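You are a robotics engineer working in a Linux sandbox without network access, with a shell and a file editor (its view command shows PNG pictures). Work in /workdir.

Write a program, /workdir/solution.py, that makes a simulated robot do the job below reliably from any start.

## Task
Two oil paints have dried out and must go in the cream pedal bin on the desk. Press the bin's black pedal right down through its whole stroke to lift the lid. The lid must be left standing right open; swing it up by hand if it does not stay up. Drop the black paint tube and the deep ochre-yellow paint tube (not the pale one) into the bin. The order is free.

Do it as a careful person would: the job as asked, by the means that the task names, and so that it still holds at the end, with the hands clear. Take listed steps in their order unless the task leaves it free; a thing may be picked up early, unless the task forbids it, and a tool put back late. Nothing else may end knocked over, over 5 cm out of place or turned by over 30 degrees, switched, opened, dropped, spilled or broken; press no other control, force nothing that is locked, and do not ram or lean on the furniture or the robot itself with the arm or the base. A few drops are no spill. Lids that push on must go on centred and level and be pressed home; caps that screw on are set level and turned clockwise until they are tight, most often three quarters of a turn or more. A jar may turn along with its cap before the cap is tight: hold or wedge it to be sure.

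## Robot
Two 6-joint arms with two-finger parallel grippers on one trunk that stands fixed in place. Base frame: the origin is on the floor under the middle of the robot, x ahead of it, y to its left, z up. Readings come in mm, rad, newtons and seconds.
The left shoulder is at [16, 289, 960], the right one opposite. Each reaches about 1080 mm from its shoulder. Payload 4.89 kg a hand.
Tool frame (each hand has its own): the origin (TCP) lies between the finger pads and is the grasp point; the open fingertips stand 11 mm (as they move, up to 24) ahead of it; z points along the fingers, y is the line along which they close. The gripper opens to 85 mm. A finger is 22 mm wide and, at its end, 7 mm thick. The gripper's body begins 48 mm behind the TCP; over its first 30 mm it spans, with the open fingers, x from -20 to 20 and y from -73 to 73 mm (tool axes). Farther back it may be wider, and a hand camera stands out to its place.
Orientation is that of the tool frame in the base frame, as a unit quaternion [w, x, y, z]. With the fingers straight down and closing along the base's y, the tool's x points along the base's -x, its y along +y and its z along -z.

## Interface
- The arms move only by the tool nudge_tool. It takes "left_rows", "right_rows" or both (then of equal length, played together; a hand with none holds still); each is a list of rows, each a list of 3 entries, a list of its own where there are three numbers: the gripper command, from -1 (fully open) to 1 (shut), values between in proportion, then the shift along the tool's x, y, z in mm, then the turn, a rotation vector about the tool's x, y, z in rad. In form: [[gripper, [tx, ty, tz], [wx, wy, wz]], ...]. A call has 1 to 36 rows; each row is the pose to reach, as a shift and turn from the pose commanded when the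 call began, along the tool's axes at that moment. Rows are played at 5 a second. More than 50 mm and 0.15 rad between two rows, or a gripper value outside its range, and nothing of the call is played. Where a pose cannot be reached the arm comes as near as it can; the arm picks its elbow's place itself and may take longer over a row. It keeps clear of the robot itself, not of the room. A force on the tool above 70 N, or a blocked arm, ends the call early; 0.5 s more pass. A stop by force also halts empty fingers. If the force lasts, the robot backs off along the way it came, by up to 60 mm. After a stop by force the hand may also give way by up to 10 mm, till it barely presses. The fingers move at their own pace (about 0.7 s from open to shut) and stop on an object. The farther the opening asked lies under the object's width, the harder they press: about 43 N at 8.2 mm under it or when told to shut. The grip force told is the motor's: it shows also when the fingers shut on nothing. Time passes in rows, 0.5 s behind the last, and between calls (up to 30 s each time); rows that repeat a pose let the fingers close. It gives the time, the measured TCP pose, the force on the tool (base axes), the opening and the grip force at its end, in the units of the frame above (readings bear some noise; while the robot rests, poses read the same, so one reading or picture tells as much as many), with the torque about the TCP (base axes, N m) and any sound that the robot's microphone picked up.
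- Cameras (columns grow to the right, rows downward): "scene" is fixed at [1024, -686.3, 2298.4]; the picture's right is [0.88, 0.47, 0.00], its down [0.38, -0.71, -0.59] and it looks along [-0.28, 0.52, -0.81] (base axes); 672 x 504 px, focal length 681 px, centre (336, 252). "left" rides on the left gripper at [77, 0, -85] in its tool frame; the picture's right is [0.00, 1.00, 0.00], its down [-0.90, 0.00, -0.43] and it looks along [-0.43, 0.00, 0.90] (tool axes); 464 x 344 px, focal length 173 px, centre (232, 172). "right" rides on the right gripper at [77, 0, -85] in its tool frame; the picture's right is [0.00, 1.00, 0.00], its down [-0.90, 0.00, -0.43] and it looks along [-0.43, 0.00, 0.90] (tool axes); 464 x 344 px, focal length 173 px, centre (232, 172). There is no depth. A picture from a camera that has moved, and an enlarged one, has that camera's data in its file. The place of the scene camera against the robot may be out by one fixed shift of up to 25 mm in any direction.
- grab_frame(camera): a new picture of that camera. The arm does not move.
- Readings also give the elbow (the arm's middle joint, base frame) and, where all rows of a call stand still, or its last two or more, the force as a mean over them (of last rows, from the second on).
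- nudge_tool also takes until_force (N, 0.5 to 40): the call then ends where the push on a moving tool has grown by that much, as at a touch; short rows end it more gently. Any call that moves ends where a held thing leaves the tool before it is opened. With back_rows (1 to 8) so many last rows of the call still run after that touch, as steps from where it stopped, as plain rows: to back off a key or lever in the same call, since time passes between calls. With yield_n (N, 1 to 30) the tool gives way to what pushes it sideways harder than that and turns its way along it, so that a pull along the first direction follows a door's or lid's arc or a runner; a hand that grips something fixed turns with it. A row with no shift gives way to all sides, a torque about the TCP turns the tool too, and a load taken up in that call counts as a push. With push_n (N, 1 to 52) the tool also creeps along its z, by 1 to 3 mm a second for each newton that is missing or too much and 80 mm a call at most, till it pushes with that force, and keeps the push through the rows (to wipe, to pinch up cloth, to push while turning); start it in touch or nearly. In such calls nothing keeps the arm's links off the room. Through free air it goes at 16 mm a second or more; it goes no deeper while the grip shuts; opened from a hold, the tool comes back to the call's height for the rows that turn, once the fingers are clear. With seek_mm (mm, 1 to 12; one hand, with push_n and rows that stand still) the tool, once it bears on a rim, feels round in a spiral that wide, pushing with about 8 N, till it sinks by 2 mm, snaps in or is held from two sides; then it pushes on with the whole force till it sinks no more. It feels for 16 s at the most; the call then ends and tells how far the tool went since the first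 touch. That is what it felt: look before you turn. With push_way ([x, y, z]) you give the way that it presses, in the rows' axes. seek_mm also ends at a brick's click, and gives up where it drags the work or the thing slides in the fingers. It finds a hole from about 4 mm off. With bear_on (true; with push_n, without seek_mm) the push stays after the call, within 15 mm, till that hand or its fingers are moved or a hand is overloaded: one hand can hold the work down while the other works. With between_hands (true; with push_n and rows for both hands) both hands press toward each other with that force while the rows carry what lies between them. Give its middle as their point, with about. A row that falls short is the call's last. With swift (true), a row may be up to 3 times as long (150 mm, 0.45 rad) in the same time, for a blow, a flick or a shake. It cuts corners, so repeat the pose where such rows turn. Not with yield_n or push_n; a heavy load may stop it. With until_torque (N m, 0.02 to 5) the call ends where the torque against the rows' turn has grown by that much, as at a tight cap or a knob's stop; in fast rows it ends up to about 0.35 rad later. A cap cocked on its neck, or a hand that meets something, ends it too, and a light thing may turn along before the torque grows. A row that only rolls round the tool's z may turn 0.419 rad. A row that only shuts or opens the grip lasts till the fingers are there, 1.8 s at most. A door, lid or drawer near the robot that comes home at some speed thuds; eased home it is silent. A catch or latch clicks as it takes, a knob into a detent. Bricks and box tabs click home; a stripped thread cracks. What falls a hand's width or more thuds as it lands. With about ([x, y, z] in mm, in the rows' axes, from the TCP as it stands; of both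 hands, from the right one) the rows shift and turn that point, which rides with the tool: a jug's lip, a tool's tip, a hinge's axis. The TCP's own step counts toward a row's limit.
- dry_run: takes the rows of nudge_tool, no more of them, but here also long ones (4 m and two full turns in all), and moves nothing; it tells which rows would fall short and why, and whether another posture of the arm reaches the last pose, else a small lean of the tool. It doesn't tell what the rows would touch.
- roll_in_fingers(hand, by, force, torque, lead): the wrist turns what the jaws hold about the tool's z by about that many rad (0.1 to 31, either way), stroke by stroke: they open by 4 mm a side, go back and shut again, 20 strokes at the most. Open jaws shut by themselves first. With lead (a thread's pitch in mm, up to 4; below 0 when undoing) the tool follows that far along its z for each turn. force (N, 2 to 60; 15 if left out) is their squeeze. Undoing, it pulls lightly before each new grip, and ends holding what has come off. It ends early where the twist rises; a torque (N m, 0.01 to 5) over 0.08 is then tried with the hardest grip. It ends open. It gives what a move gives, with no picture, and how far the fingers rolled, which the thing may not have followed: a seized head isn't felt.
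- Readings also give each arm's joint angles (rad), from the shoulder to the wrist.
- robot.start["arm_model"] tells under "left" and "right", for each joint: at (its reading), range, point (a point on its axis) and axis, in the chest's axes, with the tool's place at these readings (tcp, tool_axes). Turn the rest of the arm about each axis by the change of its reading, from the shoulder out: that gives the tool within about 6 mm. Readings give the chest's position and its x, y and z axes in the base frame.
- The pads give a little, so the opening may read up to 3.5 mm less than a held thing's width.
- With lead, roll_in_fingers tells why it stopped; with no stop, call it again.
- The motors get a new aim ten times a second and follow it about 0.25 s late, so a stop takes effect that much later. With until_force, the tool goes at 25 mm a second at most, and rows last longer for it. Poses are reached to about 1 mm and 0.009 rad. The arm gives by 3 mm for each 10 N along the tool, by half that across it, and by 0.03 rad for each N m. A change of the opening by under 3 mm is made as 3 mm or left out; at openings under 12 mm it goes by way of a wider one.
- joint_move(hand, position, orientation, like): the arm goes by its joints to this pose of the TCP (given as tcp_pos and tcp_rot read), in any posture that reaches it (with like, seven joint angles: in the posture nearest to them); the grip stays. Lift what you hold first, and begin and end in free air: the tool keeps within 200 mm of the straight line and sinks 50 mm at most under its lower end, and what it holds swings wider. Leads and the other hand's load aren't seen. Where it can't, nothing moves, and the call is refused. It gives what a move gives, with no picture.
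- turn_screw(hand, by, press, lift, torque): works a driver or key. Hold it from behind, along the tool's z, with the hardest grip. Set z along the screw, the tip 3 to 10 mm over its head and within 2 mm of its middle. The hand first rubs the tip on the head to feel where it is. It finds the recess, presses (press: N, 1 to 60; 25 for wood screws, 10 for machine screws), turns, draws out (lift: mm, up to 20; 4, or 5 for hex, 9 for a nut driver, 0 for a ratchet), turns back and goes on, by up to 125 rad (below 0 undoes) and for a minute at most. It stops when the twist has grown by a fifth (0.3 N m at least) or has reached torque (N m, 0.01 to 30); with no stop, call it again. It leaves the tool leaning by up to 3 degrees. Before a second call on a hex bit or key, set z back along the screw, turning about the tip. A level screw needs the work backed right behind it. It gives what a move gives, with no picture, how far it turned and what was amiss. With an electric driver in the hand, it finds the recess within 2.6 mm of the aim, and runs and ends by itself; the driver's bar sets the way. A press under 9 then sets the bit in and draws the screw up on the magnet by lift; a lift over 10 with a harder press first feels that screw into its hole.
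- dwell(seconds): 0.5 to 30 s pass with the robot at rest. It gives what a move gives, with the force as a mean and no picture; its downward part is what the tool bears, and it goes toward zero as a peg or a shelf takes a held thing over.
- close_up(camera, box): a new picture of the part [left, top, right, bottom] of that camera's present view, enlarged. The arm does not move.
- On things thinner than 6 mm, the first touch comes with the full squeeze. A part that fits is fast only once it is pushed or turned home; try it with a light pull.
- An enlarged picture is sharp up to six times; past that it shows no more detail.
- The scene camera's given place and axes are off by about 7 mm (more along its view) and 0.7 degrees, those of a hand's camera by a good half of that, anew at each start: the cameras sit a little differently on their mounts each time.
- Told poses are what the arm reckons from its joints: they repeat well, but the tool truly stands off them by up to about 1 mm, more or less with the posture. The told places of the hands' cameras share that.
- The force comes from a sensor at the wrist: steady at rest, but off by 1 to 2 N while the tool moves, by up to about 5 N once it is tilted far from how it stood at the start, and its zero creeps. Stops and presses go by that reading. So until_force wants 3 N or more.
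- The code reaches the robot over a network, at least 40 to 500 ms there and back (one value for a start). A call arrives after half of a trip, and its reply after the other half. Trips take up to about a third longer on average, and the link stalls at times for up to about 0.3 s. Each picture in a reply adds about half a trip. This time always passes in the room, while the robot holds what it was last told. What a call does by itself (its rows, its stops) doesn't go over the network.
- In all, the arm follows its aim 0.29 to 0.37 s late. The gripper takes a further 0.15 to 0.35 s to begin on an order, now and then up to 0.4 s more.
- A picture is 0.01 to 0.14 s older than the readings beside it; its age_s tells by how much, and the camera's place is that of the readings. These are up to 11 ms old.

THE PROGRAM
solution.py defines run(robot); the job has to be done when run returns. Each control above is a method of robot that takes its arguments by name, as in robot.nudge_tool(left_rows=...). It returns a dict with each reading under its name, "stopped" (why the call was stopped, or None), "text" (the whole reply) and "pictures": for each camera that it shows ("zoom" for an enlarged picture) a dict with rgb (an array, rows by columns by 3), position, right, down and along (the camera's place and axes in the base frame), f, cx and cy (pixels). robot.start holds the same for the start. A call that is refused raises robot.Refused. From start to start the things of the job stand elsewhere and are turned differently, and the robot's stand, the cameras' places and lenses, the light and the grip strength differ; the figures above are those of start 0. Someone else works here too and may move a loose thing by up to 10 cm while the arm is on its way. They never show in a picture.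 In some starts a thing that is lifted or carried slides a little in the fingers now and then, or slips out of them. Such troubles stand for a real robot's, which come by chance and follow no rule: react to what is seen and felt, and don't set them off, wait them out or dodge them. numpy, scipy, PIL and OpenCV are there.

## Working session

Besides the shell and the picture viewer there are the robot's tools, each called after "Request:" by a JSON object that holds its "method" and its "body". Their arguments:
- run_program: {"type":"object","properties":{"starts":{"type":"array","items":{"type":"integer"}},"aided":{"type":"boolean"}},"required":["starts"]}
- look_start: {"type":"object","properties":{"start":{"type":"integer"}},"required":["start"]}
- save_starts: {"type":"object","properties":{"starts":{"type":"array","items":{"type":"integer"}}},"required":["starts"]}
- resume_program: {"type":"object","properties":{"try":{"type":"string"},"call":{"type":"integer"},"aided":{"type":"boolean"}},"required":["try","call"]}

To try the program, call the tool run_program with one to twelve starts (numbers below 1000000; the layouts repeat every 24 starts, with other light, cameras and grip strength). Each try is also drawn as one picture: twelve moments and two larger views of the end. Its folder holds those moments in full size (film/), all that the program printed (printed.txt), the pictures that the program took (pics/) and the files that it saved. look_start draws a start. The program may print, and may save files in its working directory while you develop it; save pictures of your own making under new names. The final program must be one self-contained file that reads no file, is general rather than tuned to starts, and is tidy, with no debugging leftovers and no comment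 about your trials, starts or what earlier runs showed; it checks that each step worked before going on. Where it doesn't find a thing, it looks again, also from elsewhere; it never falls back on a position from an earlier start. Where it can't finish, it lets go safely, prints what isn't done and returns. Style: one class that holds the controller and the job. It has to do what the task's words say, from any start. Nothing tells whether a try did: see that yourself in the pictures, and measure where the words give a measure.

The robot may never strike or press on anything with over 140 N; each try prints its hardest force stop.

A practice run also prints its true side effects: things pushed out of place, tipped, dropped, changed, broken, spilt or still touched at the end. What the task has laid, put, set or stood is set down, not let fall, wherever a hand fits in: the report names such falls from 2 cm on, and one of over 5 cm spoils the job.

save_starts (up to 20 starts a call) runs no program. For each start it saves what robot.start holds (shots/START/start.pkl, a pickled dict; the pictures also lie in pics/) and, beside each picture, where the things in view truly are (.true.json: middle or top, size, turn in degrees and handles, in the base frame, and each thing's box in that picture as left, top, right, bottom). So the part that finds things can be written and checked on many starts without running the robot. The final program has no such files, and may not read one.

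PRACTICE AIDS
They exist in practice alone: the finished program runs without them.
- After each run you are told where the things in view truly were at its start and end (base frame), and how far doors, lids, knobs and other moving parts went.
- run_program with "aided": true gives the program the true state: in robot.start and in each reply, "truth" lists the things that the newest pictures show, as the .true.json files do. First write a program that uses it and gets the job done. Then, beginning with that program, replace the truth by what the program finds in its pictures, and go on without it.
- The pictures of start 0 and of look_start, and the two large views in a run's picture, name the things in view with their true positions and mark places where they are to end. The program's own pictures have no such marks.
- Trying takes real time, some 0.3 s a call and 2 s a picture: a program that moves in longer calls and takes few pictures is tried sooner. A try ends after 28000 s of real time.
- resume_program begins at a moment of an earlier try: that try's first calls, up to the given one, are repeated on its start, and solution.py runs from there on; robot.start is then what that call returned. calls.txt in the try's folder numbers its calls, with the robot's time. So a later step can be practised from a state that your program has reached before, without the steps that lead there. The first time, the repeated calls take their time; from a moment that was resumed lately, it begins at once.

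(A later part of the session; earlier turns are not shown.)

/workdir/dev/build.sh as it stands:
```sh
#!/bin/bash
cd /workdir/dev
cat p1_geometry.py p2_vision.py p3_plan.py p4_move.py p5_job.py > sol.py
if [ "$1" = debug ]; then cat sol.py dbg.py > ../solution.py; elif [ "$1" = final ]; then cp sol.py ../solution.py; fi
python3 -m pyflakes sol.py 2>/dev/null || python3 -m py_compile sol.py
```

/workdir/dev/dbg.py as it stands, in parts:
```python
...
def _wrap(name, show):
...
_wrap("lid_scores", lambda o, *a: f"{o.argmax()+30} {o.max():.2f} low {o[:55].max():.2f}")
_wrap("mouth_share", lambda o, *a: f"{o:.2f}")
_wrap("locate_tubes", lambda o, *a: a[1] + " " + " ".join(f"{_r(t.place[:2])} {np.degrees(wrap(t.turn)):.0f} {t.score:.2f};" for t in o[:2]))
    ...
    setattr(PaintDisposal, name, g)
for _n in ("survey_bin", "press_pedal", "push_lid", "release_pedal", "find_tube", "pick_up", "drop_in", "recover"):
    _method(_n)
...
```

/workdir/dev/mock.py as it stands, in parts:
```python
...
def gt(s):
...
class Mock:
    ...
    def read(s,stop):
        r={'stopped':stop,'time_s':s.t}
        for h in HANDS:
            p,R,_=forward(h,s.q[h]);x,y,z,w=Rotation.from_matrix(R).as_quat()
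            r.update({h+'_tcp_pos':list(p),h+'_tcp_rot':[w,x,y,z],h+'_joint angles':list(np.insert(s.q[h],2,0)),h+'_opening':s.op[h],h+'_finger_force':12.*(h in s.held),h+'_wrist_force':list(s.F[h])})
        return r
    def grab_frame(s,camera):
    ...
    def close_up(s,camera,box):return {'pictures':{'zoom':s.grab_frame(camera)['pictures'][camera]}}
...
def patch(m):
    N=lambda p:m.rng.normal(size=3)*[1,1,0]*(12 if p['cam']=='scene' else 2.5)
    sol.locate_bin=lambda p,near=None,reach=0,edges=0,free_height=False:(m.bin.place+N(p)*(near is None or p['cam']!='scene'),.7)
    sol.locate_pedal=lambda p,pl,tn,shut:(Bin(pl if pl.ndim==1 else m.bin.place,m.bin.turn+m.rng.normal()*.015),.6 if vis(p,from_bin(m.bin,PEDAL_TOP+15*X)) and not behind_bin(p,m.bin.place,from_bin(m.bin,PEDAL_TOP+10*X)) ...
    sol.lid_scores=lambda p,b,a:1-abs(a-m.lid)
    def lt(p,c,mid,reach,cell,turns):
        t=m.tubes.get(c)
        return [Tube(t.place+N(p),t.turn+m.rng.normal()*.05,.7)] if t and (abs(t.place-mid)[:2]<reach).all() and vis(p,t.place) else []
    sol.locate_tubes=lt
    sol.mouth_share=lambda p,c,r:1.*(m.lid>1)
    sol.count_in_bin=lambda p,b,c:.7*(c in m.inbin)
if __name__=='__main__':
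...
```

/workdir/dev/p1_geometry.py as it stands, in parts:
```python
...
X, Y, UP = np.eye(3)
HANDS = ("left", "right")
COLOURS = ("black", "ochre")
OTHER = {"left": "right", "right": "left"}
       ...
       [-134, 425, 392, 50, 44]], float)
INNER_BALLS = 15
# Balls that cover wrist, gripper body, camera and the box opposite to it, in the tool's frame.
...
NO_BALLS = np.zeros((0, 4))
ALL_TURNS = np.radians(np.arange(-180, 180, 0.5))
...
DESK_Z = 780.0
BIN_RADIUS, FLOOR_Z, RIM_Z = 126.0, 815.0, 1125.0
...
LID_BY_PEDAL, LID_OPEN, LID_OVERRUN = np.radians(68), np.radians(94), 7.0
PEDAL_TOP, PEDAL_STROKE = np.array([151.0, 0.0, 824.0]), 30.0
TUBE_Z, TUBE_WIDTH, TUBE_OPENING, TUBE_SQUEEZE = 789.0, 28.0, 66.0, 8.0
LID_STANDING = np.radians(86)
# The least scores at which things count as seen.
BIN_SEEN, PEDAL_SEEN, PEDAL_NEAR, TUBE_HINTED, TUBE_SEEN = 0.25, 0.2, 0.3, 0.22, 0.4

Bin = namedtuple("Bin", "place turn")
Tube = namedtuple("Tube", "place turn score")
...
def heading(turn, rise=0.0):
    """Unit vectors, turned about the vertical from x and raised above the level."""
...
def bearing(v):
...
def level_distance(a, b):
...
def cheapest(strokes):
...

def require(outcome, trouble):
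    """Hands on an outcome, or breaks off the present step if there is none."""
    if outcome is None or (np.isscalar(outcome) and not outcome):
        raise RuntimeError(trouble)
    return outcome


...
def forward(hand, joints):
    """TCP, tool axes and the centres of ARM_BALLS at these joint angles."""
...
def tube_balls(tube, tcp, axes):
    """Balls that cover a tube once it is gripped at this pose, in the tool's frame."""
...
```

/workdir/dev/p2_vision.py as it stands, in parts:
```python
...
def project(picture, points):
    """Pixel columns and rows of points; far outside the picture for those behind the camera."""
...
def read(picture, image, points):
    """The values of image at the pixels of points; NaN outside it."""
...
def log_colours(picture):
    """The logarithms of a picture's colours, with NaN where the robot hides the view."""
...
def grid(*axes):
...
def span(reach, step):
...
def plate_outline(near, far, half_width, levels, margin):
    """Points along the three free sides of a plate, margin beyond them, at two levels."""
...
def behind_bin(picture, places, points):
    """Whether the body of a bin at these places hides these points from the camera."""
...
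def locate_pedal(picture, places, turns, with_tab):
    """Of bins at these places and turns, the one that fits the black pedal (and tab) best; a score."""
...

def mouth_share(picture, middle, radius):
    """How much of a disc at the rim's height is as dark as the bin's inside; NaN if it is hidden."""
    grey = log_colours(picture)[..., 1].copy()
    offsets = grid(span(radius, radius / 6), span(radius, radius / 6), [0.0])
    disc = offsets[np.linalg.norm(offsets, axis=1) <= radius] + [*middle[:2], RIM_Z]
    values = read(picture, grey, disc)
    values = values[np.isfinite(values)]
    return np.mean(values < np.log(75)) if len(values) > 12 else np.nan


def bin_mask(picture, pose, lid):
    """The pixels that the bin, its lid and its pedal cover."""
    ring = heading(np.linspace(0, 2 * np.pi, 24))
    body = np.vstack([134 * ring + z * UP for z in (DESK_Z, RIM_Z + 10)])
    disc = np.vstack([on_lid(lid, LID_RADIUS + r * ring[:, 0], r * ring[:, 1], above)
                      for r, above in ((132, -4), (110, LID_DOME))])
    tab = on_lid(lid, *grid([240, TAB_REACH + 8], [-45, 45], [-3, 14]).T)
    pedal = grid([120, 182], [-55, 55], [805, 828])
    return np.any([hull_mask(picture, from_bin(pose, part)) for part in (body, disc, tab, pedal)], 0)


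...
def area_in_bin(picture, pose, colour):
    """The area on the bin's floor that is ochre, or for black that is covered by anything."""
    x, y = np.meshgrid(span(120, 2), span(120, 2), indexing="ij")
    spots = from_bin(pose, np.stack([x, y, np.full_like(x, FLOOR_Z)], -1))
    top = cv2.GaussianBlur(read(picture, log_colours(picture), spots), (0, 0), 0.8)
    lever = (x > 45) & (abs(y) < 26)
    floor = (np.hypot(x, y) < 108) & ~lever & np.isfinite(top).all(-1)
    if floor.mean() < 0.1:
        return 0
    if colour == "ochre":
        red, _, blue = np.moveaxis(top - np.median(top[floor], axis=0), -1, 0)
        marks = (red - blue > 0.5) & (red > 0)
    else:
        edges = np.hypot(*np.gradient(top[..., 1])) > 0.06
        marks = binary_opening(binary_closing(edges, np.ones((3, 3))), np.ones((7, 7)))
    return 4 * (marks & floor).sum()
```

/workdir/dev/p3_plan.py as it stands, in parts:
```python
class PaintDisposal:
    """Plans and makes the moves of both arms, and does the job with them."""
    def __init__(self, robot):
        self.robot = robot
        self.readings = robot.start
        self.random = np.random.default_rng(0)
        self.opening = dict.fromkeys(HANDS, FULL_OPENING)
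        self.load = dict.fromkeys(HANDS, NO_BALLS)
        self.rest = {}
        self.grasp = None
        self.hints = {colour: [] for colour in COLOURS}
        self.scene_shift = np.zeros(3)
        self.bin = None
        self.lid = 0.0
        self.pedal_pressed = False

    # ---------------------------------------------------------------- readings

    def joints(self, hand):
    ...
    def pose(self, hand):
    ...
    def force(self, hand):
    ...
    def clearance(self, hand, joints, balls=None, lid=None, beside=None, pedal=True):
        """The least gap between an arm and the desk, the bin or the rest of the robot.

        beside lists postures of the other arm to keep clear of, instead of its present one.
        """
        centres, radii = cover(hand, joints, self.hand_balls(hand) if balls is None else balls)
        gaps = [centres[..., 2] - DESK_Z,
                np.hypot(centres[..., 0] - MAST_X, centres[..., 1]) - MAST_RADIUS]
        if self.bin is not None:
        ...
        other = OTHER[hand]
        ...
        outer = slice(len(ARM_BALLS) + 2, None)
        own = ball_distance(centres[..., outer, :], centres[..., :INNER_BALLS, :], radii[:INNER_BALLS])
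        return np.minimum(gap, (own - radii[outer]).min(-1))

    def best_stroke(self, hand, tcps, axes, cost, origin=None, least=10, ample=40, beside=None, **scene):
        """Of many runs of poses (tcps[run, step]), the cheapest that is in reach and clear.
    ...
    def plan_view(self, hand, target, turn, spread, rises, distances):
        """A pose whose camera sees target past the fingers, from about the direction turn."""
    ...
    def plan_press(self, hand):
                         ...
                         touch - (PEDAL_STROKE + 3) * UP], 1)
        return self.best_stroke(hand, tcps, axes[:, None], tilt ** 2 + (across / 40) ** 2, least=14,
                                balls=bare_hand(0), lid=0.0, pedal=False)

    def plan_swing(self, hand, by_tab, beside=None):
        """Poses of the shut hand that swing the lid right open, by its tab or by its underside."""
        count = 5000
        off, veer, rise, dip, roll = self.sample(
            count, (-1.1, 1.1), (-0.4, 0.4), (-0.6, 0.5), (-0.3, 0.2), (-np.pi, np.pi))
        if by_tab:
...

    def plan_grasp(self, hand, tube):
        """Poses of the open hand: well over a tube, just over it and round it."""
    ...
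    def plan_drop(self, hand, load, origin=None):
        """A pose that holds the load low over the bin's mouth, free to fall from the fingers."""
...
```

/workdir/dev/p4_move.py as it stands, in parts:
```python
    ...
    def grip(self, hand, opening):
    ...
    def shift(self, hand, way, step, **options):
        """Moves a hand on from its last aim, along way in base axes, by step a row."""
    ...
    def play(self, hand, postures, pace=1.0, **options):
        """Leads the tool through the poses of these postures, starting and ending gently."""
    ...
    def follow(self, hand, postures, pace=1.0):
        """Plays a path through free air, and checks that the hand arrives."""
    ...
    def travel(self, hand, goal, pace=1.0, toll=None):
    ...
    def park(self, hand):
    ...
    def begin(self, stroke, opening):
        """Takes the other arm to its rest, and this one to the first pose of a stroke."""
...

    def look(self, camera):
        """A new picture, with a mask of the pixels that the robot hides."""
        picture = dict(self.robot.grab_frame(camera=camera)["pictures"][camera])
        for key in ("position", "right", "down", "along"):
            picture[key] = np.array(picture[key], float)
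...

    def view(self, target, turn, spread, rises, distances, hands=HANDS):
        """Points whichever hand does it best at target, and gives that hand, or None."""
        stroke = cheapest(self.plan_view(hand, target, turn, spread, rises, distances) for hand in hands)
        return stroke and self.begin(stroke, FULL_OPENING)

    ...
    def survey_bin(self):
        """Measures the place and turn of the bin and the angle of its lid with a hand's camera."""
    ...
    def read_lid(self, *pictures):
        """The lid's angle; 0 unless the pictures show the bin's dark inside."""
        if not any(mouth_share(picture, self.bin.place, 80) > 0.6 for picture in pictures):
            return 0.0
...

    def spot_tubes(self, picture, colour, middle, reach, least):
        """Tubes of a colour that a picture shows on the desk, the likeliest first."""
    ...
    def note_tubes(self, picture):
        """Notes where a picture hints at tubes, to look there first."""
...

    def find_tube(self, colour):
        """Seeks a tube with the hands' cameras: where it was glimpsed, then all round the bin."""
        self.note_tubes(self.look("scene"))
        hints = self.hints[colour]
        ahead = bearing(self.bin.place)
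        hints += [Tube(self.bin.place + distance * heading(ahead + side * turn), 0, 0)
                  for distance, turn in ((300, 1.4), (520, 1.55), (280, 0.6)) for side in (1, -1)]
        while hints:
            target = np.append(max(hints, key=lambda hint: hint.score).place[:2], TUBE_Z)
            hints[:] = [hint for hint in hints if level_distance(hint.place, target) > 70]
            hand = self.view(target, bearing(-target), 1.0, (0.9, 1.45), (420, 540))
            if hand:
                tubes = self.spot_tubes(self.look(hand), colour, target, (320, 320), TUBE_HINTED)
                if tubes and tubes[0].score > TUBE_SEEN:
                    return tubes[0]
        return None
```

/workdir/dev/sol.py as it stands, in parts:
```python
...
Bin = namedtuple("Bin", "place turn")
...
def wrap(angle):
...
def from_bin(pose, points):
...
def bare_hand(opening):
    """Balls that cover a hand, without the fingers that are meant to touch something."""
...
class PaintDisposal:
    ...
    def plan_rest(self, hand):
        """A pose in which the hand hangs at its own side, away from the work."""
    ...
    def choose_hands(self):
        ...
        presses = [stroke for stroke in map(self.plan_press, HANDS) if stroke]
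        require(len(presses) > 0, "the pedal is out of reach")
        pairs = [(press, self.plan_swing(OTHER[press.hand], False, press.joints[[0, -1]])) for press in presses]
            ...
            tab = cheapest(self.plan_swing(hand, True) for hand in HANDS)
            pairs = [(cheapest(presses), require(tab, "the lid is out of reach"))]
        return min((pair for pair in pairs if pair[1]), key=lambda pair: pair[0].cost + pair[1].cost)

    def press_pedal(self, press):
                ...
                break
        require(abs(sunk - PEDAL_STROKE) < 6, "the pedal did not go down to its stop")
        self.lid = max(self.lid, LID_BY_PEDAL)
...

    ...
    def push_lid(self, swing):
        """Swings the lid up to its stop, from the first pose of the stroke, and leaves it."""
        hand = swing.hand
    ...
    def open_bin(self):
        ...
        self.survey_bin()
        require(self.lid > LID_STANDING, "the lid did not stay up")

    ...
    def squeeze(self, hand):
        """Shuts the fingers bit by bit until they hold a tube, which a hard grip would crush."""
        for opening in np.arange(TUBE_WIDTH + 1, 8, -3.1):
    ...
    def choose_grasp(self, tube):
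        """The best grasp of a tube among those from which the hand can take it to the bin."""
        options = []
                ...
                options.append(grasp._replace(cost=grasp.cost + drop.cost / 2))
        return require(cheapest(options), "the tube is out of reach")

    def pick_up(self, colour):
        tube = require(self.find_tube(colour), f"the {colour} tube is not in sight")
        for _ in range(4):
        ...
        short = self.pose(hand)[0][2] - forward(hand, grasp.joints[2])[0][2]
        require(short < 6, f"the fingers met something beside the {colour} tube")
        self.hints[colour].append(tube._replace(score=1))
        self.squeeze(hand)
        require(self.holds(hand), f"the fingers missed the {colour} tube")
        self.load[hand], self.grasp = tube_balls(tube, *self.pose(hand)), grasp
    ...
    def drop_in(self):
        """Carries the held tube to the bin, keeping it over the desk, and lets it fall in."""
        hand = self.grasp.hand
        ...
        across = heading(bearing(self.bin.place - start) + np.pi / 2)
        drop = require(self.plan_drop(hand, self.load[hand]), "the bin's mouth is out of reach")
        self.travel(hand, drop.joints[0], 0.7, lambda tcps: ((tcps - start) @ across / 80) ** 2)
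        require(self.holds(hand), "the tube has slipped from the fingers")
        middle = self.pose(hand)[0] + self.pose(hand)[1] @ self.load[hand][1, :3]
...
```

View /workdir/dev/v.png

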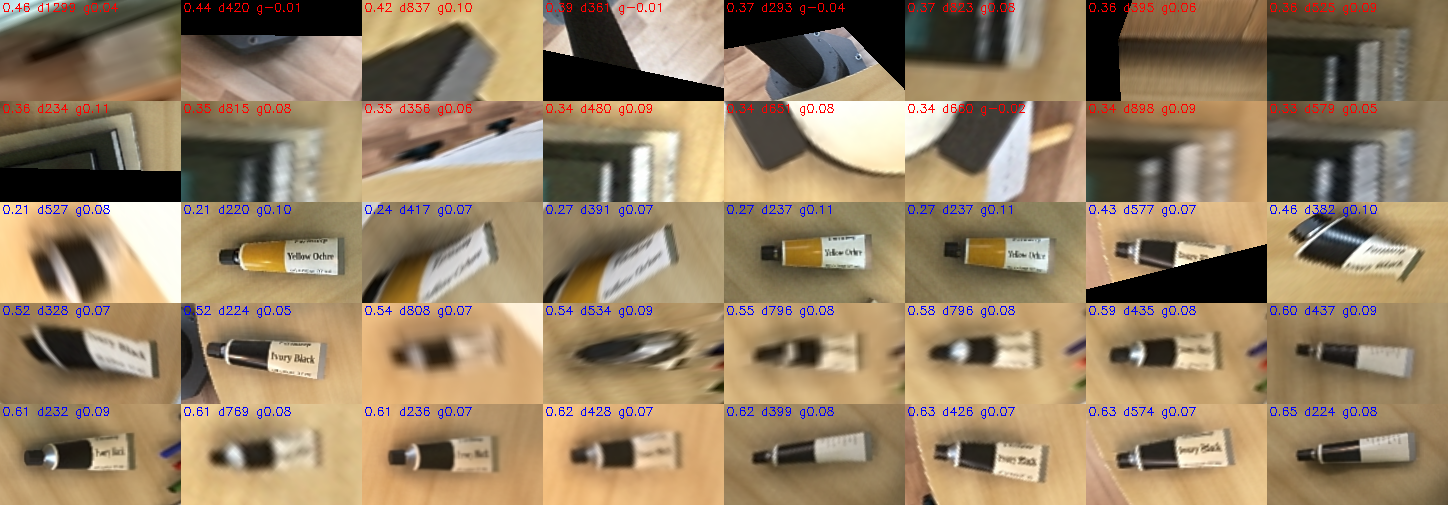

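```bash
cd /workdir/dev; cp -r /workdir/dev /tmp/dev_bak 2>/dev/null; python3 - <<'E'
def sub(f,*pairs):
    s=open(f).read()
    for a,b in pairs:
        assert s.count(a)==1,(f,a,s.count(a))
        s=s.replace(a,b)
    open(f,'w').write(s)
sub('p1_geometry.py',
 ("INNER_BALLS = 15","INNER_BALLS = 16"),
 ("BIN_SEEN, PEDAL_SEEN, PEDAL_NEAR, TUBE_HINTED, TUBE_SEEN = 0.25, 0.2, 0.3, 0.22, 0.4\n",
  "BIN_SEEN, PEDAL_SEEN, PEDAL_NEAR = 0.25, 0.2, 0.3\nTUBE_HINTED, TUBE_SEEN, TUBE_SURE = 0.22, 0.38, 0.5\nAREA_IN_BIN = {\"black\": 700, \"ochre\": 120}\n"))
sub('p3_plan.py',
 ("        return np.minimum(gap, (own - radii[outer]).min(-1))","        return np.minimum(gap, 3 * ((own - radii[outer]).min(-1) - 30))"),
 ("        self.pedal_pressed = False\n","        self.pedal_pressed = False\n        self.carried = set()\n        self.troubled = False\n"))
s=open('p4_move.py').read()
a=s.index("    def look(");b=s.index("        for key in")
s=s[:a]+'''    def look(self, camera, box=None):
        """A new picture, or a box of it enlarged, with a mask of the pixels that the robot hides."""
        if box is None:
            picture = dict(self.robot.grab_frame(camera=camera)["pictures"][camera])
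        else:
            picture = dict(self.robot.close_up(camera=camera, box=box)["pictures"]["zoom"])
'''+s[b:]
a=s.index("    def find_tube(")
s=s[:a]+'''    def find_tube(self, colour):
        """Seeks a tube with the hands' cameras: where it was glimpsed, then all round the bin."""
        self.note_tubes(self.look("scene"))
        hints, found = self.hints[colour], []
        ahead = bearing(self.bin.place)
        hints += [Tube(self.bin.place + distance * heading(ahead + side * turn), 0, 0)
                  for distance, turn in ((300, 1.4), (520, 1.55), (280, 0.6), (260, 2.6))
                  for side in (1, -1)]
        while hints and not any(tube.score > TUBE_SURE for tube in found):
            target = np.append(likeliest(hints).place[:2], TUBE_Z)
            hints[:] = [hint for hint in hints if level_distance(hint.place, target) > 70]
            hand = self.view(target, bearing(-target), 1.0, (0.9, 1.45), (420, 540))
            if hand:
                found += self.spot_tubes(self.look(hand), colour, target, (320, 320), TUBE_SEEN)
        return likeliest(found)

    def lies_in_bin(self, colour):
        """Looks down into the bin for a tube."""
        floor = self.bin.place + FLOOR_Z * UP
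        hand = require(self.view(floor, bearing(-floor), 3, (1.42, 1.57), (460, 590)),
                       "no hand can look into the bin")
        picture = self.look(hand)
        require(mouth_share(picture, self.bin.place) > 0.8, "the bin's mouth is not below the hand")
        pixels = project(picture, floor + BIN_RADIUS * heading(ALL_TURNS))
        box = np.clip([pixels.min(0), pixels.max(0)], 0, picture["hidden"].shape[::-1])
        enlarged = self.look(hand, box.astype(int).ravel().tolist())
        return area_in_bin(enlarged, self.bin, colour) > AREA_IN_BIN[colour]
'''
s=s.replace("mouth_share(picture, self.bin.place, 80) > 0.6","mouth_share(picture, self.bin.place) > 0.6")
s=s.replace('''    def view(self, target, turn, spread, rises, distances, hands=HANDS):
        """Points whichever hand does it best at target, and gives that hand, or None."""
        stroke = cheapest(self.plan_view(hand, target, turn, spread, rises, distances) for hand in hands)
''','''    def view(self, target, *bounds):
        """Points whichever hand does it best at target, and gives that hand, or None."""
        stroke = cheapest(self.plan_view(hand, target, *bounds) for hand in HANDS)
''')
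open('p4_move.py','w').write(s)
sub('p1_geometry.py',("def require(","def likeliest(tubes):\n    return max(tubes, key=lambda tube: tube.score, default=None)\n\n\ndef require("))
s=open('p2_vision.py').read()
a=s.index("def mouth_share");b=s.index("def bin_mask")
s=s[:a]+'''def mouth_share(picture, place):
    """How much of the mouth of a bin at this place is dark inside; NaN if it is hidden."""
    offsets = grid(span(90, 10), span(90, 10), [0.0])
    disc = place + RIM_Z * UP + offsets[np.linalg.norm(offsets, axis=1) <= 90]
    values = read(picture, log_colours(picture)[..., 1].copy(), disc)
    values = values[np.isfinite(values)]
    return np.mean(values < np.log(75)) if len(values) > 25 else np.nan


'''+s[b:]
open('p2_vision.py','w').write(s)
E
cat > p5_job.py <<'E'

    # ---------------------------------------------------------------- opening the bin

    def choose_hands(self):
        """The strokes for the pedal and for the lid; of the same hand if no pair can reach."""
        presses = [stroke for stroke in map(self.plan_press, HANDS) if stroke]
        require(len(presses) > 0, "the pedal is out of reach")
        pairs = [(press, self.plan_swing(OTHER[press.hand], False, press.joints[[0, -1]]))
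                 for press in presses]
        pairs = [pair for pair in pairs if pair[1]] or [(cheapest(presses), self.choose_tab())]
        return min(pairs, key=lambda pair: pair[0].cost + pair[1].cost)

    def choose_tab(self):
        swings = (self.plan_swing(hand, True) for hand in HANDS)
        return require(cheapest(swings), "the lid is out of reach")

    def press_pedal(self, press):
        """Aims at the pedal from close by, presses it until it meets its stop, and holds it."""
        hand = self.begin(press, 0.0)
        places = self.bin.place + grid(span(60, 3), span(60, 3), [0.0])
        seen, fit = locate_pedal(self.look(hand), places, self.bin.turn, False)
        require(fit > PEDAL_NEAR and level_distance(seen.place, self.bin.place) < 25,
                "the pedal is not where it was")
        over, top = forward(hand, press.joints[1:3])[0] + seen.place - self.bin.place
        self.bin = seen
        require(self.shift(hand, over - self.pose(hand)[0], 18), "the way to the pedal is blocked")
        idle = self.force(hand)[2]
        self.shift(hand, top - PEDAL_STROKE * UP - self.pose(hand)[0], 4, until_force=35)
        sunk = top[2] - self.pose(hand)[0][2]
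        for _ in range(20):
            self.shift(hand, -2.5 * UP, 2.5)
            before, sunk = sunk, top[2] - self.pose(hand)[0][2]
            stalled = sunk > PEDAL_STROKE - 5 and sunk - before < 0.7
            if stalled or sunk > PEDAL_STROKE + 6 or self.force(hand)[2] - idle > 44:
                break
        require(abs(sunk - PEDAL_STROKE) < 6, "the pedal did not go down to its stop")
        self.lid = max(self.lid, LID_BY_PEDAL)
        self.pedal_pressed = True

    def release_pedal(self, press, step):
        self.shift(press.hand, (PEDAL_STROKE + 12) * UP, step)
        self.follow(press.hand, press.joints[:1])

    def push_lid(self, swing):
        """Swings the lid up to its stop, from the first pose of the stroke, and leaves it."""
        hand = swing.hand
        tcps = forward(hand, swing.joints)[0]
        for _ in range(4):
            passed = np.linalg.norm(tcps - self.pose(hand)[0], axis=1).argmin()
            if passed == len(tcps) - 1:
                break
            self.play(hand, swing.joints[passed + 1:], 0.3, until_force=8)
        self.lid = LID_OPEN
        self.shift(hand, 60 * heading(self.bin.turn), 15)

    def open_bin(self):
        """Lifts the lid with the pedal and swings it on by hand, unless that is seen to be done."""
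        self.survey_bin()
        if self.pedal_pressed and self.lid > LID_STANDING:
            return
        press, swing = self.choose_hands()
        self.press_pedal(press)
        if swing.hand != press.hand:
            swing = self.plan_swing(swing.hand, False, [self.joints(press.hand)])
        if swing and swing.hand != press.hand:
            self.opening[swing.hand] = 0.0
            self.travel(swing.hand, swing.joints[0])
            self.push_lid(swing)
            self.park(swing.hand)
            self.release_pedal(press, 4)
        else:
            self.release_pedal(press, 1.2)
            self.lid = 0.0
            swing = self.choose_tab()
            self.begin(swing, 0.0)
            self.push_lid(swing)
        self.survey_bin()
        require(self.lid > LID_STANDING, "the lid did not stay up")

    # ---------------------------------------------------------------- the tubes

    def holds(self, hand):
        return self.readings[hand + "_finger_force"] > 3 and self.readings[hand + "_opening"] > 8

    def squeeze(self, hand):
        """Shuts the fingers bit by bit until they hold a tube, which a hard grip would crush."""
        for opening in np.arange(TUBE_WIDTH + 1, 8, -3.1):
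            self.grip(hand, opening)
            if self.readings[hand + "_finger_force"] > TUBE_SQUEEZE:
                break

    def let_go(self):
        hand, self.grasp = self.grasp.hand, None
        self.load[hand] = NO_BALLS
        self.grip(hand, TUBE_OPENING)

    def choose_grasp(self, tube):
        """The best grasp of a tube among those from which the hand can take it to the bin."""
        options = []
        for grasp in filter(None, (self.plan_grasp(hand, tube) for hand in HANDS)):
            load = tube_balls(tube, *forward(grasp.hand, grasp.joints[-1])[:2])
            drop = self.plan_drop(grasp.hand, load, grasp.joints[0])
            if drop:
                options.append(grasp._replace(cost=grasp.cost + drop.cost / 2))
        return require(cheapest(options), "the tube is out of reach")

    def pick_up(self, colour):
        """Finds a tube, looks again from just above it, grips it and lifts it."""
        tube = require(self.find_tube(colour), f"the {colour} tube is not in sight")
        for _ in range(4):
            hand = self.begin(self.choose_grasp(tube), TUBE_OPENING)
            tubes = self.spot_tubes(self.look(hand), colour, tube.place, (130, 130), TUBE_SEEN)
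            before, tube = tube, require(likeliest(tubes), f"the {colour} tube is not below the hand")
            if level_distance(tube.place, before.place) < 25:
                break
        self.hints[colour].append(tube._replace(score=1))
        grasp = require(self.plan_grasp(hand, tube), "the tube is out of reach")
        self.travel(hand, grasp.joints[1])
        self.play(hand, grasp.joints[2:], 0.15, until_force=6)
        short = self.pose(hand)[0][2] - forward(hand, grasp.joints[2])[0][2]
        require(short < 9, f"the fingers met something beside the {colour} tube")
        self.load[hand], self.grasp = tube_balls(tube, *self.pose(hand)), grasp
        self.squeeze(hand)
        require(self.holds(hand), f"the fingers missed the {colour} tube")
        self.follow(hand, grasp.joints[1::-1], 0.5)

    def drop_in(self):
        """Carries the held tube to the bin, keeping it over the desk, and lets it fall in."""
        hand = self.grasp.hand
        start = self.pose(hand)[0]
        across = heading(bearing(self.bin.place - start) + np.pi / 2)
        drop = require(self.plan_drop(hand, self.load[hand]), "the bin's mouth is out of reach")
        self.travel(hand, drop.joints[0], 0.7, lambda tcps: ((tcps - start) @ across / 80) ** 2)
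        require(self.holds(hand), "the tube has slipped from the fingers")
        require(not mouth_share(self.look(hand), self.bin.place) < 0.8,
                "the bin's mouth is not below the tube")
        self.let_go()

    def discard(self, colour):
        """Gets a tube into the bin, unless it has already fallen in."""
        if not (colour in self.carried and self.lies_in_bin(colour)):
            self.pick_up(colour)
            self.carried.add(colour)
            self.drop_in()
            require(self.lies_in_bin(colour), f"the {colour} tube is not seen in the bin")
        del self.hints[colour]

    # ---------------------------------------------------------------- the whole job

    def free_hands(self):
        """Lays a held tube back on the desk, and raises a hand from the desk or the pedal."""
        if self.grasp and self.holds(self.grasp.hand):
            hand, joints = self.grasp.hand, self.grasp.joints
            if self.pose(hand)[0][2] > DESK_Z + 60:
                self.travel(hand, joints[1], 0.7)
            self.play(hand, joints[2:], 0.15, until_force=4)
        if self.grasp:
            self.let_go()
        for hand in HANDS:
            tcp, axes = self.pose(hand)
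            if tcp[2] < DESK_Z + 110:
                self.shift(hand, 60 * UP - 20 * axes[:, 2], 3)
        if self.lid < LID_STANDING:
            self.lid = 0.0

    def withdraw(self):
        for hand in self.rest:
            self.park(hand)

    def attempt(self, step, *arguments):
        """Tries a step several times, each time with free hands, and tells whether it worked."""
        for _ in range(6):
            try:
                if self.troubled:
                    self.free_hands()
                    if step == self.discard:
                        self.open_bin()
                step(*arguments)
                self.troubled = False
                return True
            except (RuntimeError, self.robot.Refused) as trouble:
                print(f"Trouble: {trouble}.")
                self.troubled = True
        return False

    def run(self):
        lid_open = self.attempt(self.open_bin)
        if lid_open:
            for colour in COLOURS:
                self.attempt(self.discard, colour)
            lid_open = self.attempt(self.open_bin)
        clear = self.attempt(self.withdraw)
        checks = {"the pedal is not pressed down": self.pedal_pressed,
                  "the lid is not seen to stand open": lid_open,
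                  "the black tube is not seen in the bin": "black" not in self.hints,
                  "the ochre tube is not seen in the bin": "ochre" not in self.hints,
                  "the hands are not drawn back": clear}
        undone = [text for text, done in checks.items() if not done]
        print("Not done: " + "; ".join(undone) + "." if undone else "The job is done.")


def run(robot):
    PaintDisposal(robot).run()
E
python3 - <<'E'
s=open('/workdir/dev/mock.py').read()
s=s.replace("sol.mouth_share=lambda p,c,r:","sol.mouth_share=lambda p,c:").replace("sol.count_in_bin=lambda p,b,c:.7*(c in m.inbin)","sol.area_in_bin=lambda p,b,c:3000*(c in m.inbin)")
open('/workdir/dev/mock.py','w').write(s)
s=open('/workdir/dev/dbg.py').read()
s=s.replace('"drop_in", "recover")','"drop_in", "free_hands", "lies_in_bin")').replace('_wrap("mouth_share"','_wrap("area_in_bin", lambda o, *a: f"{a[2]} {o}")\n_wrap("mouth_share"')
open('/workdir/dev/dbg.py','w').write(s)
E
./build.sh; export OMP_NUM_THREADS=1; (python3 mock.py 0 12 > m1.txt 2>&1 &); python3 mock.py 12 24 > m2.txt 2>&1; sleep 20; cat m1.txt m2.txt | grep -v "job is done"
```

```text
0 OK  ['black', 'ochre'] sim 116 calls 38 pics 20 gap 29 far 1063 cpu 5.1 
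1 OK  ['black', 'ochre'] sim 124 calls 40 pics 20 gap 29 far 985 cpu 5.5 
2 OK  ['black', 'ochre'] sim 101 calls 35 pics 20 gap 29 far 1047 cpu 3.6 
3 OK  ['black', 'ochre'] sim 117 calls 37 pics 20 gap 29 far 1050 cpu 4.2 
4 OK  ['black', 'ochre'] sim 138 calls 42 pics 20 gap 29 far 1007 cpu 4.5 
5 OK  ['black', 'ochre'] sim 118 calls 39 pics 20 gap 29 far 1053 cpu 4.1 
6 OK  ['black', 'ochre'] sim 119 calls 40 pics 20 gap 29 far 1001 cpu 5.2 
7 OK  ['black', 'ochre'] sim 117 calls 39 pics 21 gap 29 far 1061 cpu 3.2 
8 OK  ['black', 'ochre'] sim 112 calls 37 pics 20 gap 22 far 1017 cpu 3.6 
Trouble: the lid is out of reach.
9 OK  ['black', 'ochre'] sim 141 calls 44 pics 23 gap 24 far 1057 cpu 3.5 
10 OK  ['black', 'ochre'] sim 123 calls 40 pics 20 gap 29 far 931 cpu 4.4 
11 OK  ['black', 'ochre'] sim 106 calls 35 pics 20 gap 29 far 1050 cpu 4.0 
12 OK  ['black', 'ochre'] sim 113 calls 37 pics 20 gap 29 far 971 cpu 4.6 
Trouble: the pedal is not where it was.
13 OK  ['black', 'ochre'] sim 150 calls 48 pics 23 gap 27 far 924 cpu 6.0 
Trouble: the pedal is not where it was.
Trouble: the pedal is not where it was.
Trouble: the pedal is not where it was.
14 OK  ['black', 'ochre'] sim 180 calls 55 pics 29 gap 29 far 892 cpu 9.8 
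15 OK  ['black', 'ochre'] sim 127 calls 40 pics 20 gap 29 far 899 cpu 4.7 
16 OK  ['black', 'ochre'] sim 111 calls 38 pics 20 gap 29 far 959 cpu 3.7 
17 OK  ['black', 'ochre'] sim 120 calls 39 pics 20 gap 26 far 922 cpu 5.2 
18 OK  ['black', 'ochre'] sim 135 calls 42 pics 20 gap 29 far 1088 cpu 4.7 
19 OK  ['black', 'ochre'] sim 121 calls 40 pics 20 gap 29 far 972 cpu 4.2 
20 OK  ['black', 'ochre'] sim 111 calls 37 pics 20 gap 29 far 946 cpu 3.9 
21 OK  ['black', 'ochre'] sim 108 calls 36 pics 20 gap 29 far 1006 cpu 4.8 
22 OK  ['black', 'ochre'] sim 117 calls 38 pics 20 gap 29 far 998 cpu 4.4 
23 OK  ['black', 'ochre'] sim 119 calls 41 pics 20 gap 29 far 1058 cpu 4.1 
```

```bash
cd /workdir/dev; cat > tpv.py <<'E'
from mock import *
for n in range(24):
    out=[];tab=0
    for seed in range(5):
        m=Mock(n);P=PaintDisposal(m);P.random=np.random.default_rng(seed);P.bin=Bin(m.bin.place+P.random.normal(size=3)*[4,4,0],m.bin.turn+P.random.normal()*.02)
        P.rest={h:P.plan_rest(h).joints[0] for h in HANDS}
        try: press,swing=P.choose_hands()
        except RuntimeError as e: out.append(str(e)[4:9]);continue
        h=press.hand;m.q[h]=press.joints[0];m.q[OTHER[h]]=P.rest[OTHER[h]];P.readings=m.read(None);P.opening[h]=0.
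        p=P.look(h);g=log_colours(p)[...,1].copy()
        ins,ou=(from_bin(P.bin,plate_outline(140,174,47,(814,824),mg)) for mg in (-5,6))
        ok=np.isfinite(read(p,g,ins).max(0)+read(p,g,ou).max(0))&~behind_bin(p,P.bin.place,ins[1])
        R=forward(h,press.joints[0])[1]
        out.append(f"{h[0]}{'T' if swing.hand==h else ' '}{ok.sum():2d}/{ok[8:].sum()} x{R[2,0]:+.1f}")
    print(n,' | '.join(out),flush=True)
E
export OMP_NUM_THREADS=1; python3 tpv.py; grep -h -A3 press_pedal ../runs/01[02]_*/log.txt | grep locate_pedal | cut -c1-80
```

```text
0 r 15/7 x-0.6 | r 15/7 x-0.6 | l 15/7 x-0.6 | r 15/7 x-0.7 | l 15/7 x-0.6
1 r 15/7 x-0.6 | r 15/7 x-0.6 | r 15/7 x-0.6 | r 15/7 x-0.7 | r 15/7 x-0.6
2 r 15/7 x-0.6 | r 15/7 x-0.6 | r 15/7 x-0.6 | r 15/7 x-0.7 | r 15/7 x-0.6
3 l 15/7 x-0.7 | r 15/7 x-0.6 | r 15/7 x-0.7 | r 15/7 x-0.7 | r 15/7 x-0.6
4 r 15/7 x-0.6 | r 15/7 x-0.6 | r 15/7 x-0.7 | r 15/7 x-0.7 | r 15/7 x-0.6
5 l 15/7 x-0.5 | l 15/7 x-0.6 | l 15/7 x-0.6 | l 15/7 x-0.6 | l 15/7 x-0.6
6 l 15/7 x-0.7 | l 15/7 x-0.6 | r  8/4 x+0.7 | l 15/7 x-0.6 | r  8/4 x+0.7
7 r 15/7 x-0.6 | r 15/7 x-0.6 | r 15/7 x-0.6 | r 15/7 x-0.7 | r 15/7 x-0.6
8 r 15/7 x-0.6 | r 15/7 x-0.6 | r 15/7 x-0.6 | r 15/7 x-0.7 | r 15/7 x-0.6
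9 lT15/7 x-0.6 | lT15/7 x-0.6 | lid i | lid i | lT 7/3 x+0.7
10 r 15/7 x-0.6 | r 15/7 x-0.6 | r 15/7 x-0.7 | r 15/7 x-0.7 | l  7/3 x+0.7
11 l 15/7 x-0.7 | l 15/7 x-0.6 | l 15/7 x-0.6 | l 15/7 x-0.6 | l 15/7 x-0.6
12 r 15/7 x-0.6 | r 15/7 x-0.6 | r 15/7 x-0.6 | r 15/7 x-0.7 | r 15/7 x-0.6
13 l 15/7 x-0.7 | l 15/7 x-0.6 | l 15/7 x-0.6 | l 15/7 x-0.6 | l 15/7 x-0.7
14 r  7/3 x+0.7 | l 15/7 x-0.6 | r  9/5 x+0.7 | l 15/7 x-0.6 | r  8/4 x+0.7
15 l 15/7 x-0.7 | l 15/7 x-0.6 | l 15/7 x-0.6 | l 15/7 x-0.6 | l 15/7 x-0.6
16 r 15/7 x-0.6 | r 15/7 x-0.6 | r 15/7 x-0.6 | r 15/7 x-0.7 | r 15/7 x-0.6
17 r 15/7 x-0.7 | r 13/7 x+0.1 | r 15/7 x-0.5 | r 15/7 x-0.6 | r 15/7 x-0.7
18 r 15/7 x-0.6 | r 15/7 x-0.6 | r 15/7 x-0.7 | r 15/7 x-0.6 | r 15/7 x-0.6
19 r 15/7 x-0.6 | r 15/7 x-0.6 | r 15/7 x-0.6 | r 15/7 x-0.7 | r 15/7 x-0.6
20 l 15/7 x-0.7 | l 15/7 x-0.6 | l 15/7 x-0.6 | l 15/7 x-0.6 | l 15/7 x-0.6
21 l 15/7 x-0.7 | l 15/7 x-0.6 | l 15/7 x-0.6 | l 15/7 x-0.6 | l 15/7 x-0.6
22 l 15/7 x-0.6 | l 15/7 x-0.6 | r 15/7 x-0.6 | l 15/7 x-0.6 | r 15/7 x-0.6
23 r 15/7 x-0.6 | r 15/7 x-0.6 | r 15/7 x-0.7 | r 15/7 x-0.7 | r 15/7 x-0.6
    locate_pedal [811.0, 48.0, 0.0] -180.0 fit 0.55 cpu0.1
    locate_pedal [600.0, 636.0, 0.0] 169.0 fit 0.47 cpu0.1
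    locate_pedal [811.0, 51.0, 0.0] -179.5 fit 0.50 cpu0.1
    locate_pedal [778.0, 118.0, 0.0] -141.5 fit 0.39 cpu0.1
    locate_pedal [772.0, 121.0, 0.0] 178.0 fit 0.58 cpu0.1
    locate_pedal [804.0, 4.0, 0.0] 171.0 fit 0.55 cpu0.1
    locate_pedal [820.0, 108.0, 0.0] -118.0 fit 0.40 cpu0.1
    locate_pedal [824.0, -120.0, 0.0] 108.5 fit 0.42 cpu0.1
    locate_pedal [832.0, -119.0, 0.0] 108.5 fit 0.47 cpu0.1
```

```bash
cd /workdir/dev; cat > t9.py <<'E'
from mock import *
np.set_printoptions(precision=2,suppress=True,linewidth=150)
for n in [9]:
    for seed in range(6):
        m=Mock(n);P=PaintDisposal(m);P.random=np.random.default_rng(seed);P.bin=Bin(m.bin.place+P.random.normal(size=3)*[4,4,0],m.bin.turn+P.random.normal()*.02)
        P.rest={h:P.plan_rest(h).joints[0] for h in HANDS}
        for h in HANDS:
          for tab in (True,False):
            s=P.plan_swing(h,tab)
            if s:
                t,R,_=forward(h,s.joints);z=R[:,:,2]
                print(n,seed,h,tab,round(s.cost,2),'off',wrap(bearing(z[0])-P.bin.turn-np.pi).round(2),wrap(bearing(z[-1])-P.bin.turn-np.pi).round(2),'rise',np.arcsin(z[[0,-1],2]),'q',s.joints.min(0),s.joints.max(0))
print(m.bin)
for n in range(24): print(n,gt(n)[0].place[:2],np.degrees(gt(n)[0].turn).round(),[t.place[:2] for t in gt(n)[1].values()])
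E
export OMP_NUM_THREADS=1; python3 t9.py
```

```text
9 0 left True 2.73 off -0.55 -0.75 rise [ 0.03 -0.26] q [-1.5   0.15  0.49  0.11  0.32 -2.01] [-0.83  0.55  1.82  0.43  0.67 -1.05]
9 0 left False 1.25 off 0.19 0.16 rise [-0.27 -0.11] q [-1.   -0.28  1.78  2.92  0.63  2.19] [-0.7   0.13  2.1   3.34  0.85  2.49]
9 1 left True 3.08 off -0.49 -0.76 rise [ 0.04 -0.2 ] q [-1.51  0.17  0.25  0.01  0.31  1.28] [-0.83  0.69  1.82  0.42  0.65  2.05]
9 1 left False 1.23 off 0.27 0.04 rise [-0.15 -0.11] q [-1.05 -0.14  1.66  3.25  0.59  0.11] [-0.8   0.21  2.1   3.28  0.63  0.19]
9 2 left True 3.19 off -0.5 -0.78 rise [ 0.   -0.25] q [-1.49  0.16  0.2   0.05  0.36 -1.56] [-0.82  0.72  1.77  0.44  0.65 -0.81]
9 2 left False 1.17 off 0.3 0.29 rise [-0.15 -0.26] q [-1.04 -0.21  1.67  2.99  0.61 -0.75] [-0.69  0.07  2.13  3.26  0.96 -0.72]
9 3 left True 2.73 off -0.65 -0.72 rise [ 0.02 -0.28] q [-1.43  0.19  0.61  0.12  0.32  1.12] [-0.81  0.49  1.74  0.61  0.72  2.19]
9 3 left False 1.1 off 0.29 0.22 rise [-0.17 -0.28] q [-0.98 -0.2   1.67  2.99  0.71 -0.9 ] [-0.68  0.09  2.13  3.26  0.94 -0.88]
9 4 left True 2.71 off -0.31 -0.7 rise [ 0.01 -0.29] q [-1.61  0.    0.72  0.27  0.32  0.91] [-0.83  0.43  2.    0.72  0.53  2.04]
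9 4 left False 1.16 off 0.22 0.08 rise [-0.09 -0.22] q [-1.04 -0.08  1.7   3.08  0.58 -0.72] [-0.78  0.15  2.13  3.47  0.72 -0.59]
9 5 left True 3.17 off -0.7 -0.79 rise [ 0.03 -0.22] q [-1.45  0.22  0.36 -0.01  0.32  1.08] [-0.83  0.63  1.73  0.41  0.76  1.88]
9 5 left False 1.23 off 0.06 -0.03 rise [-0.26 -0.19] q [-1.09 -0.21  1.69  2.76  0.44 -0.42] [-0.79  0.15  2.03  3.08  0.6  -0.11]
Bin(place=array([605., 634.,   0.]), turn=np.float64(2.9533711482850227))
0 [810.  50.] 180.0 [array([1004.,  254.]), array([ 842., -187.])]
1 [782. 114.] -143.0 [array([906., 434.]), array([ 897., -190.])]
2 [781. 116.] 178.0 [array([718., 392.]), array([ 994., -197.])]
3 [809.   4.] 170.0 [array([746., 213.]), array([ 981., -235.])]
4 [825. 116.] -119.0 [array([928., 357.]), array([ 819., -127.])]
5 [799.  -5.] -163.0 [array([857., 255.]), array([ 990., -194.])]
6 [ 828. -127.] 109.0 [array([667., 169.]), array([ 953., -437.])]
7 [835.  78.] 152.0 [array([1036.,  368.]), array([ 925., -239.])]
8 [742. 193.] -173.0 [array([730., 542.]), array([978., 138.])]
9 [605. 634.] 169.0 [array([394., 751.]), array([986., 325.])]
10 [809. 104.] -119.0 [array([828., 501.]), array([ 779., -337.])]
11 [907.  32.] 172.0 [array([762., 311.]), array([ 998., -275.])]
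12 [809. 249.] -165.0 [array([839., 525.]), array([ 908., -199.])]
13 [825. -18.] -133.0 [array([829., 354.]), array([ 760., -297.])]
14 [ 800. -169.] 102.0 [array([781., 225.]), array([ 804., -513.])]
15 [809.   8.] -138.0 [array([838., 397.]), array([ 782., -214.])]
16 [743.  70.] 154.0 [array([886., 462.]), array([ 823., -166.])]
17 [819. 163.] 128.0 [array([796., 431.]), array([ 815., -206.])]
18 [878. 174.] -100.0 [array([757., 457.]), array([1038., -197.])]
19 [800.  35.] 134.0 [array([905., 406.]), array([ 826., -414.])]
20 [803. -78.] 154.0 [array([783., 247.]), array([ 911., -313.])]
21 [934.  87.] 158.0 [array([767., 333.]), array([ 892., -218.])]
22 [877. -11.] 123.0 [array([771., 321.]), array([ 929., -346.])]
23 [ 939. -113.] -141.0 [array([837., 271.]), array([ 991., -360.])]
```

```bash
cd /workdir/dev; python3 - <<'E'
def sub(f,*pairs):
    s=open(f).read()
    for a,b in pairs:
        assert s.count(a)==1,(f,a,s.count(a))
        s=s.replace(a,b)
    open(f,'w').write(s)
sub('p3_plan.py',
 ("        count = 5000\n","        count = 16000 if by_tab else 6000\n"),
 ("count, (-1.1, 1.1), (-0.4, 0.4), (-0.6, 0.5), (-0.3, 0.2), (-np.pi, np.pi))","count, (-1.1, 1.1), (-0.55, 0.55), (-0.6, 0.5), (-0.45, 0.2), (-np.pi, np.pi))"),
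 ("""        return self.best_stroke(hand, tcps, axes[:, None], tilt ** 2 + (across / 40) ** 2, least=14,
                                balls=bare_hand(0), lid=0.0, pedal=False)""",
  """        fingers_in_view = np.maximum(axes[:, 2, 0], 0)
        cost = tilt ** 2 + (across / 40) ** 2 + 3 * fingers_in_view
        return self.best_stroke(hand, tcps, axes[:, None], cost, least=14, balls=bare_hand(0),
                                lid=0.0, pedal=False)"""))
E
./build.sh debug; export OMP_NUM_THREADS=1; python3 t9.py | grep True | cut -c1-80; python3 tpv.py | grep -E '^(6|9|10|14|17) '
```

```text
9 0 left True 2.18 off -0.21 -0.52 rise [ 0.01 -0.43] q [-1.64 -0.11  1.    0.43
9 1 left True 2.15 off -0.51 -0.51 rise [ 0.01 -0.4 ] q [-1.51  0.08  1.    0.3 
9 2 left True 2.0 off -0.37 -0.64 rise [ 0.02 -0.42] q [-1.55  0.06  0.7   0.3  
9 3 left True 2.38 off -0.41 -0.55 rise [ 0.03 -0.41] q [-1.54  0.02  0.96  0.32
9 4 left True 2.23 off -0.35 -0.62 rise [ 0.   -0.39] q [-1.6  -0.02  0.87  0.35
9 5 left True 2.23 off -0.61 -0.72 rise [ 0.   -0.39] q [-1.49  0.12  0.64  0.22
6 l 15/7 x-0.7 | l 15/7 x-0.6 | l 15/7 x-0.6 | l 15/7 x-0.6 | l 15/7 x-0.6
9 lT15/7 x-0.6 | lT15/7 x-0.6 | lT15/7 x-0.7 | lT15/7 x-0.6 | lT15/7 x-0.5
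10 r 15/7 x-0.6 | r 15/7 x-0.6 | r 15/7 x-0.7 | r 15/7 x-0.7 | r 15/7 x-0.6
14 l 15/7 x-0.7 | l 15/7 x-0.6 | l 15/7 x-0.6 | l 15/7 x-0.6 | r 15/7 x-0.7
17 r 15/7 x-0.7 | r 15/7 x-0.5 | r 15/7 x-0.5 | r 15/7 x-0.6 | r 15/7 x-0.7
```

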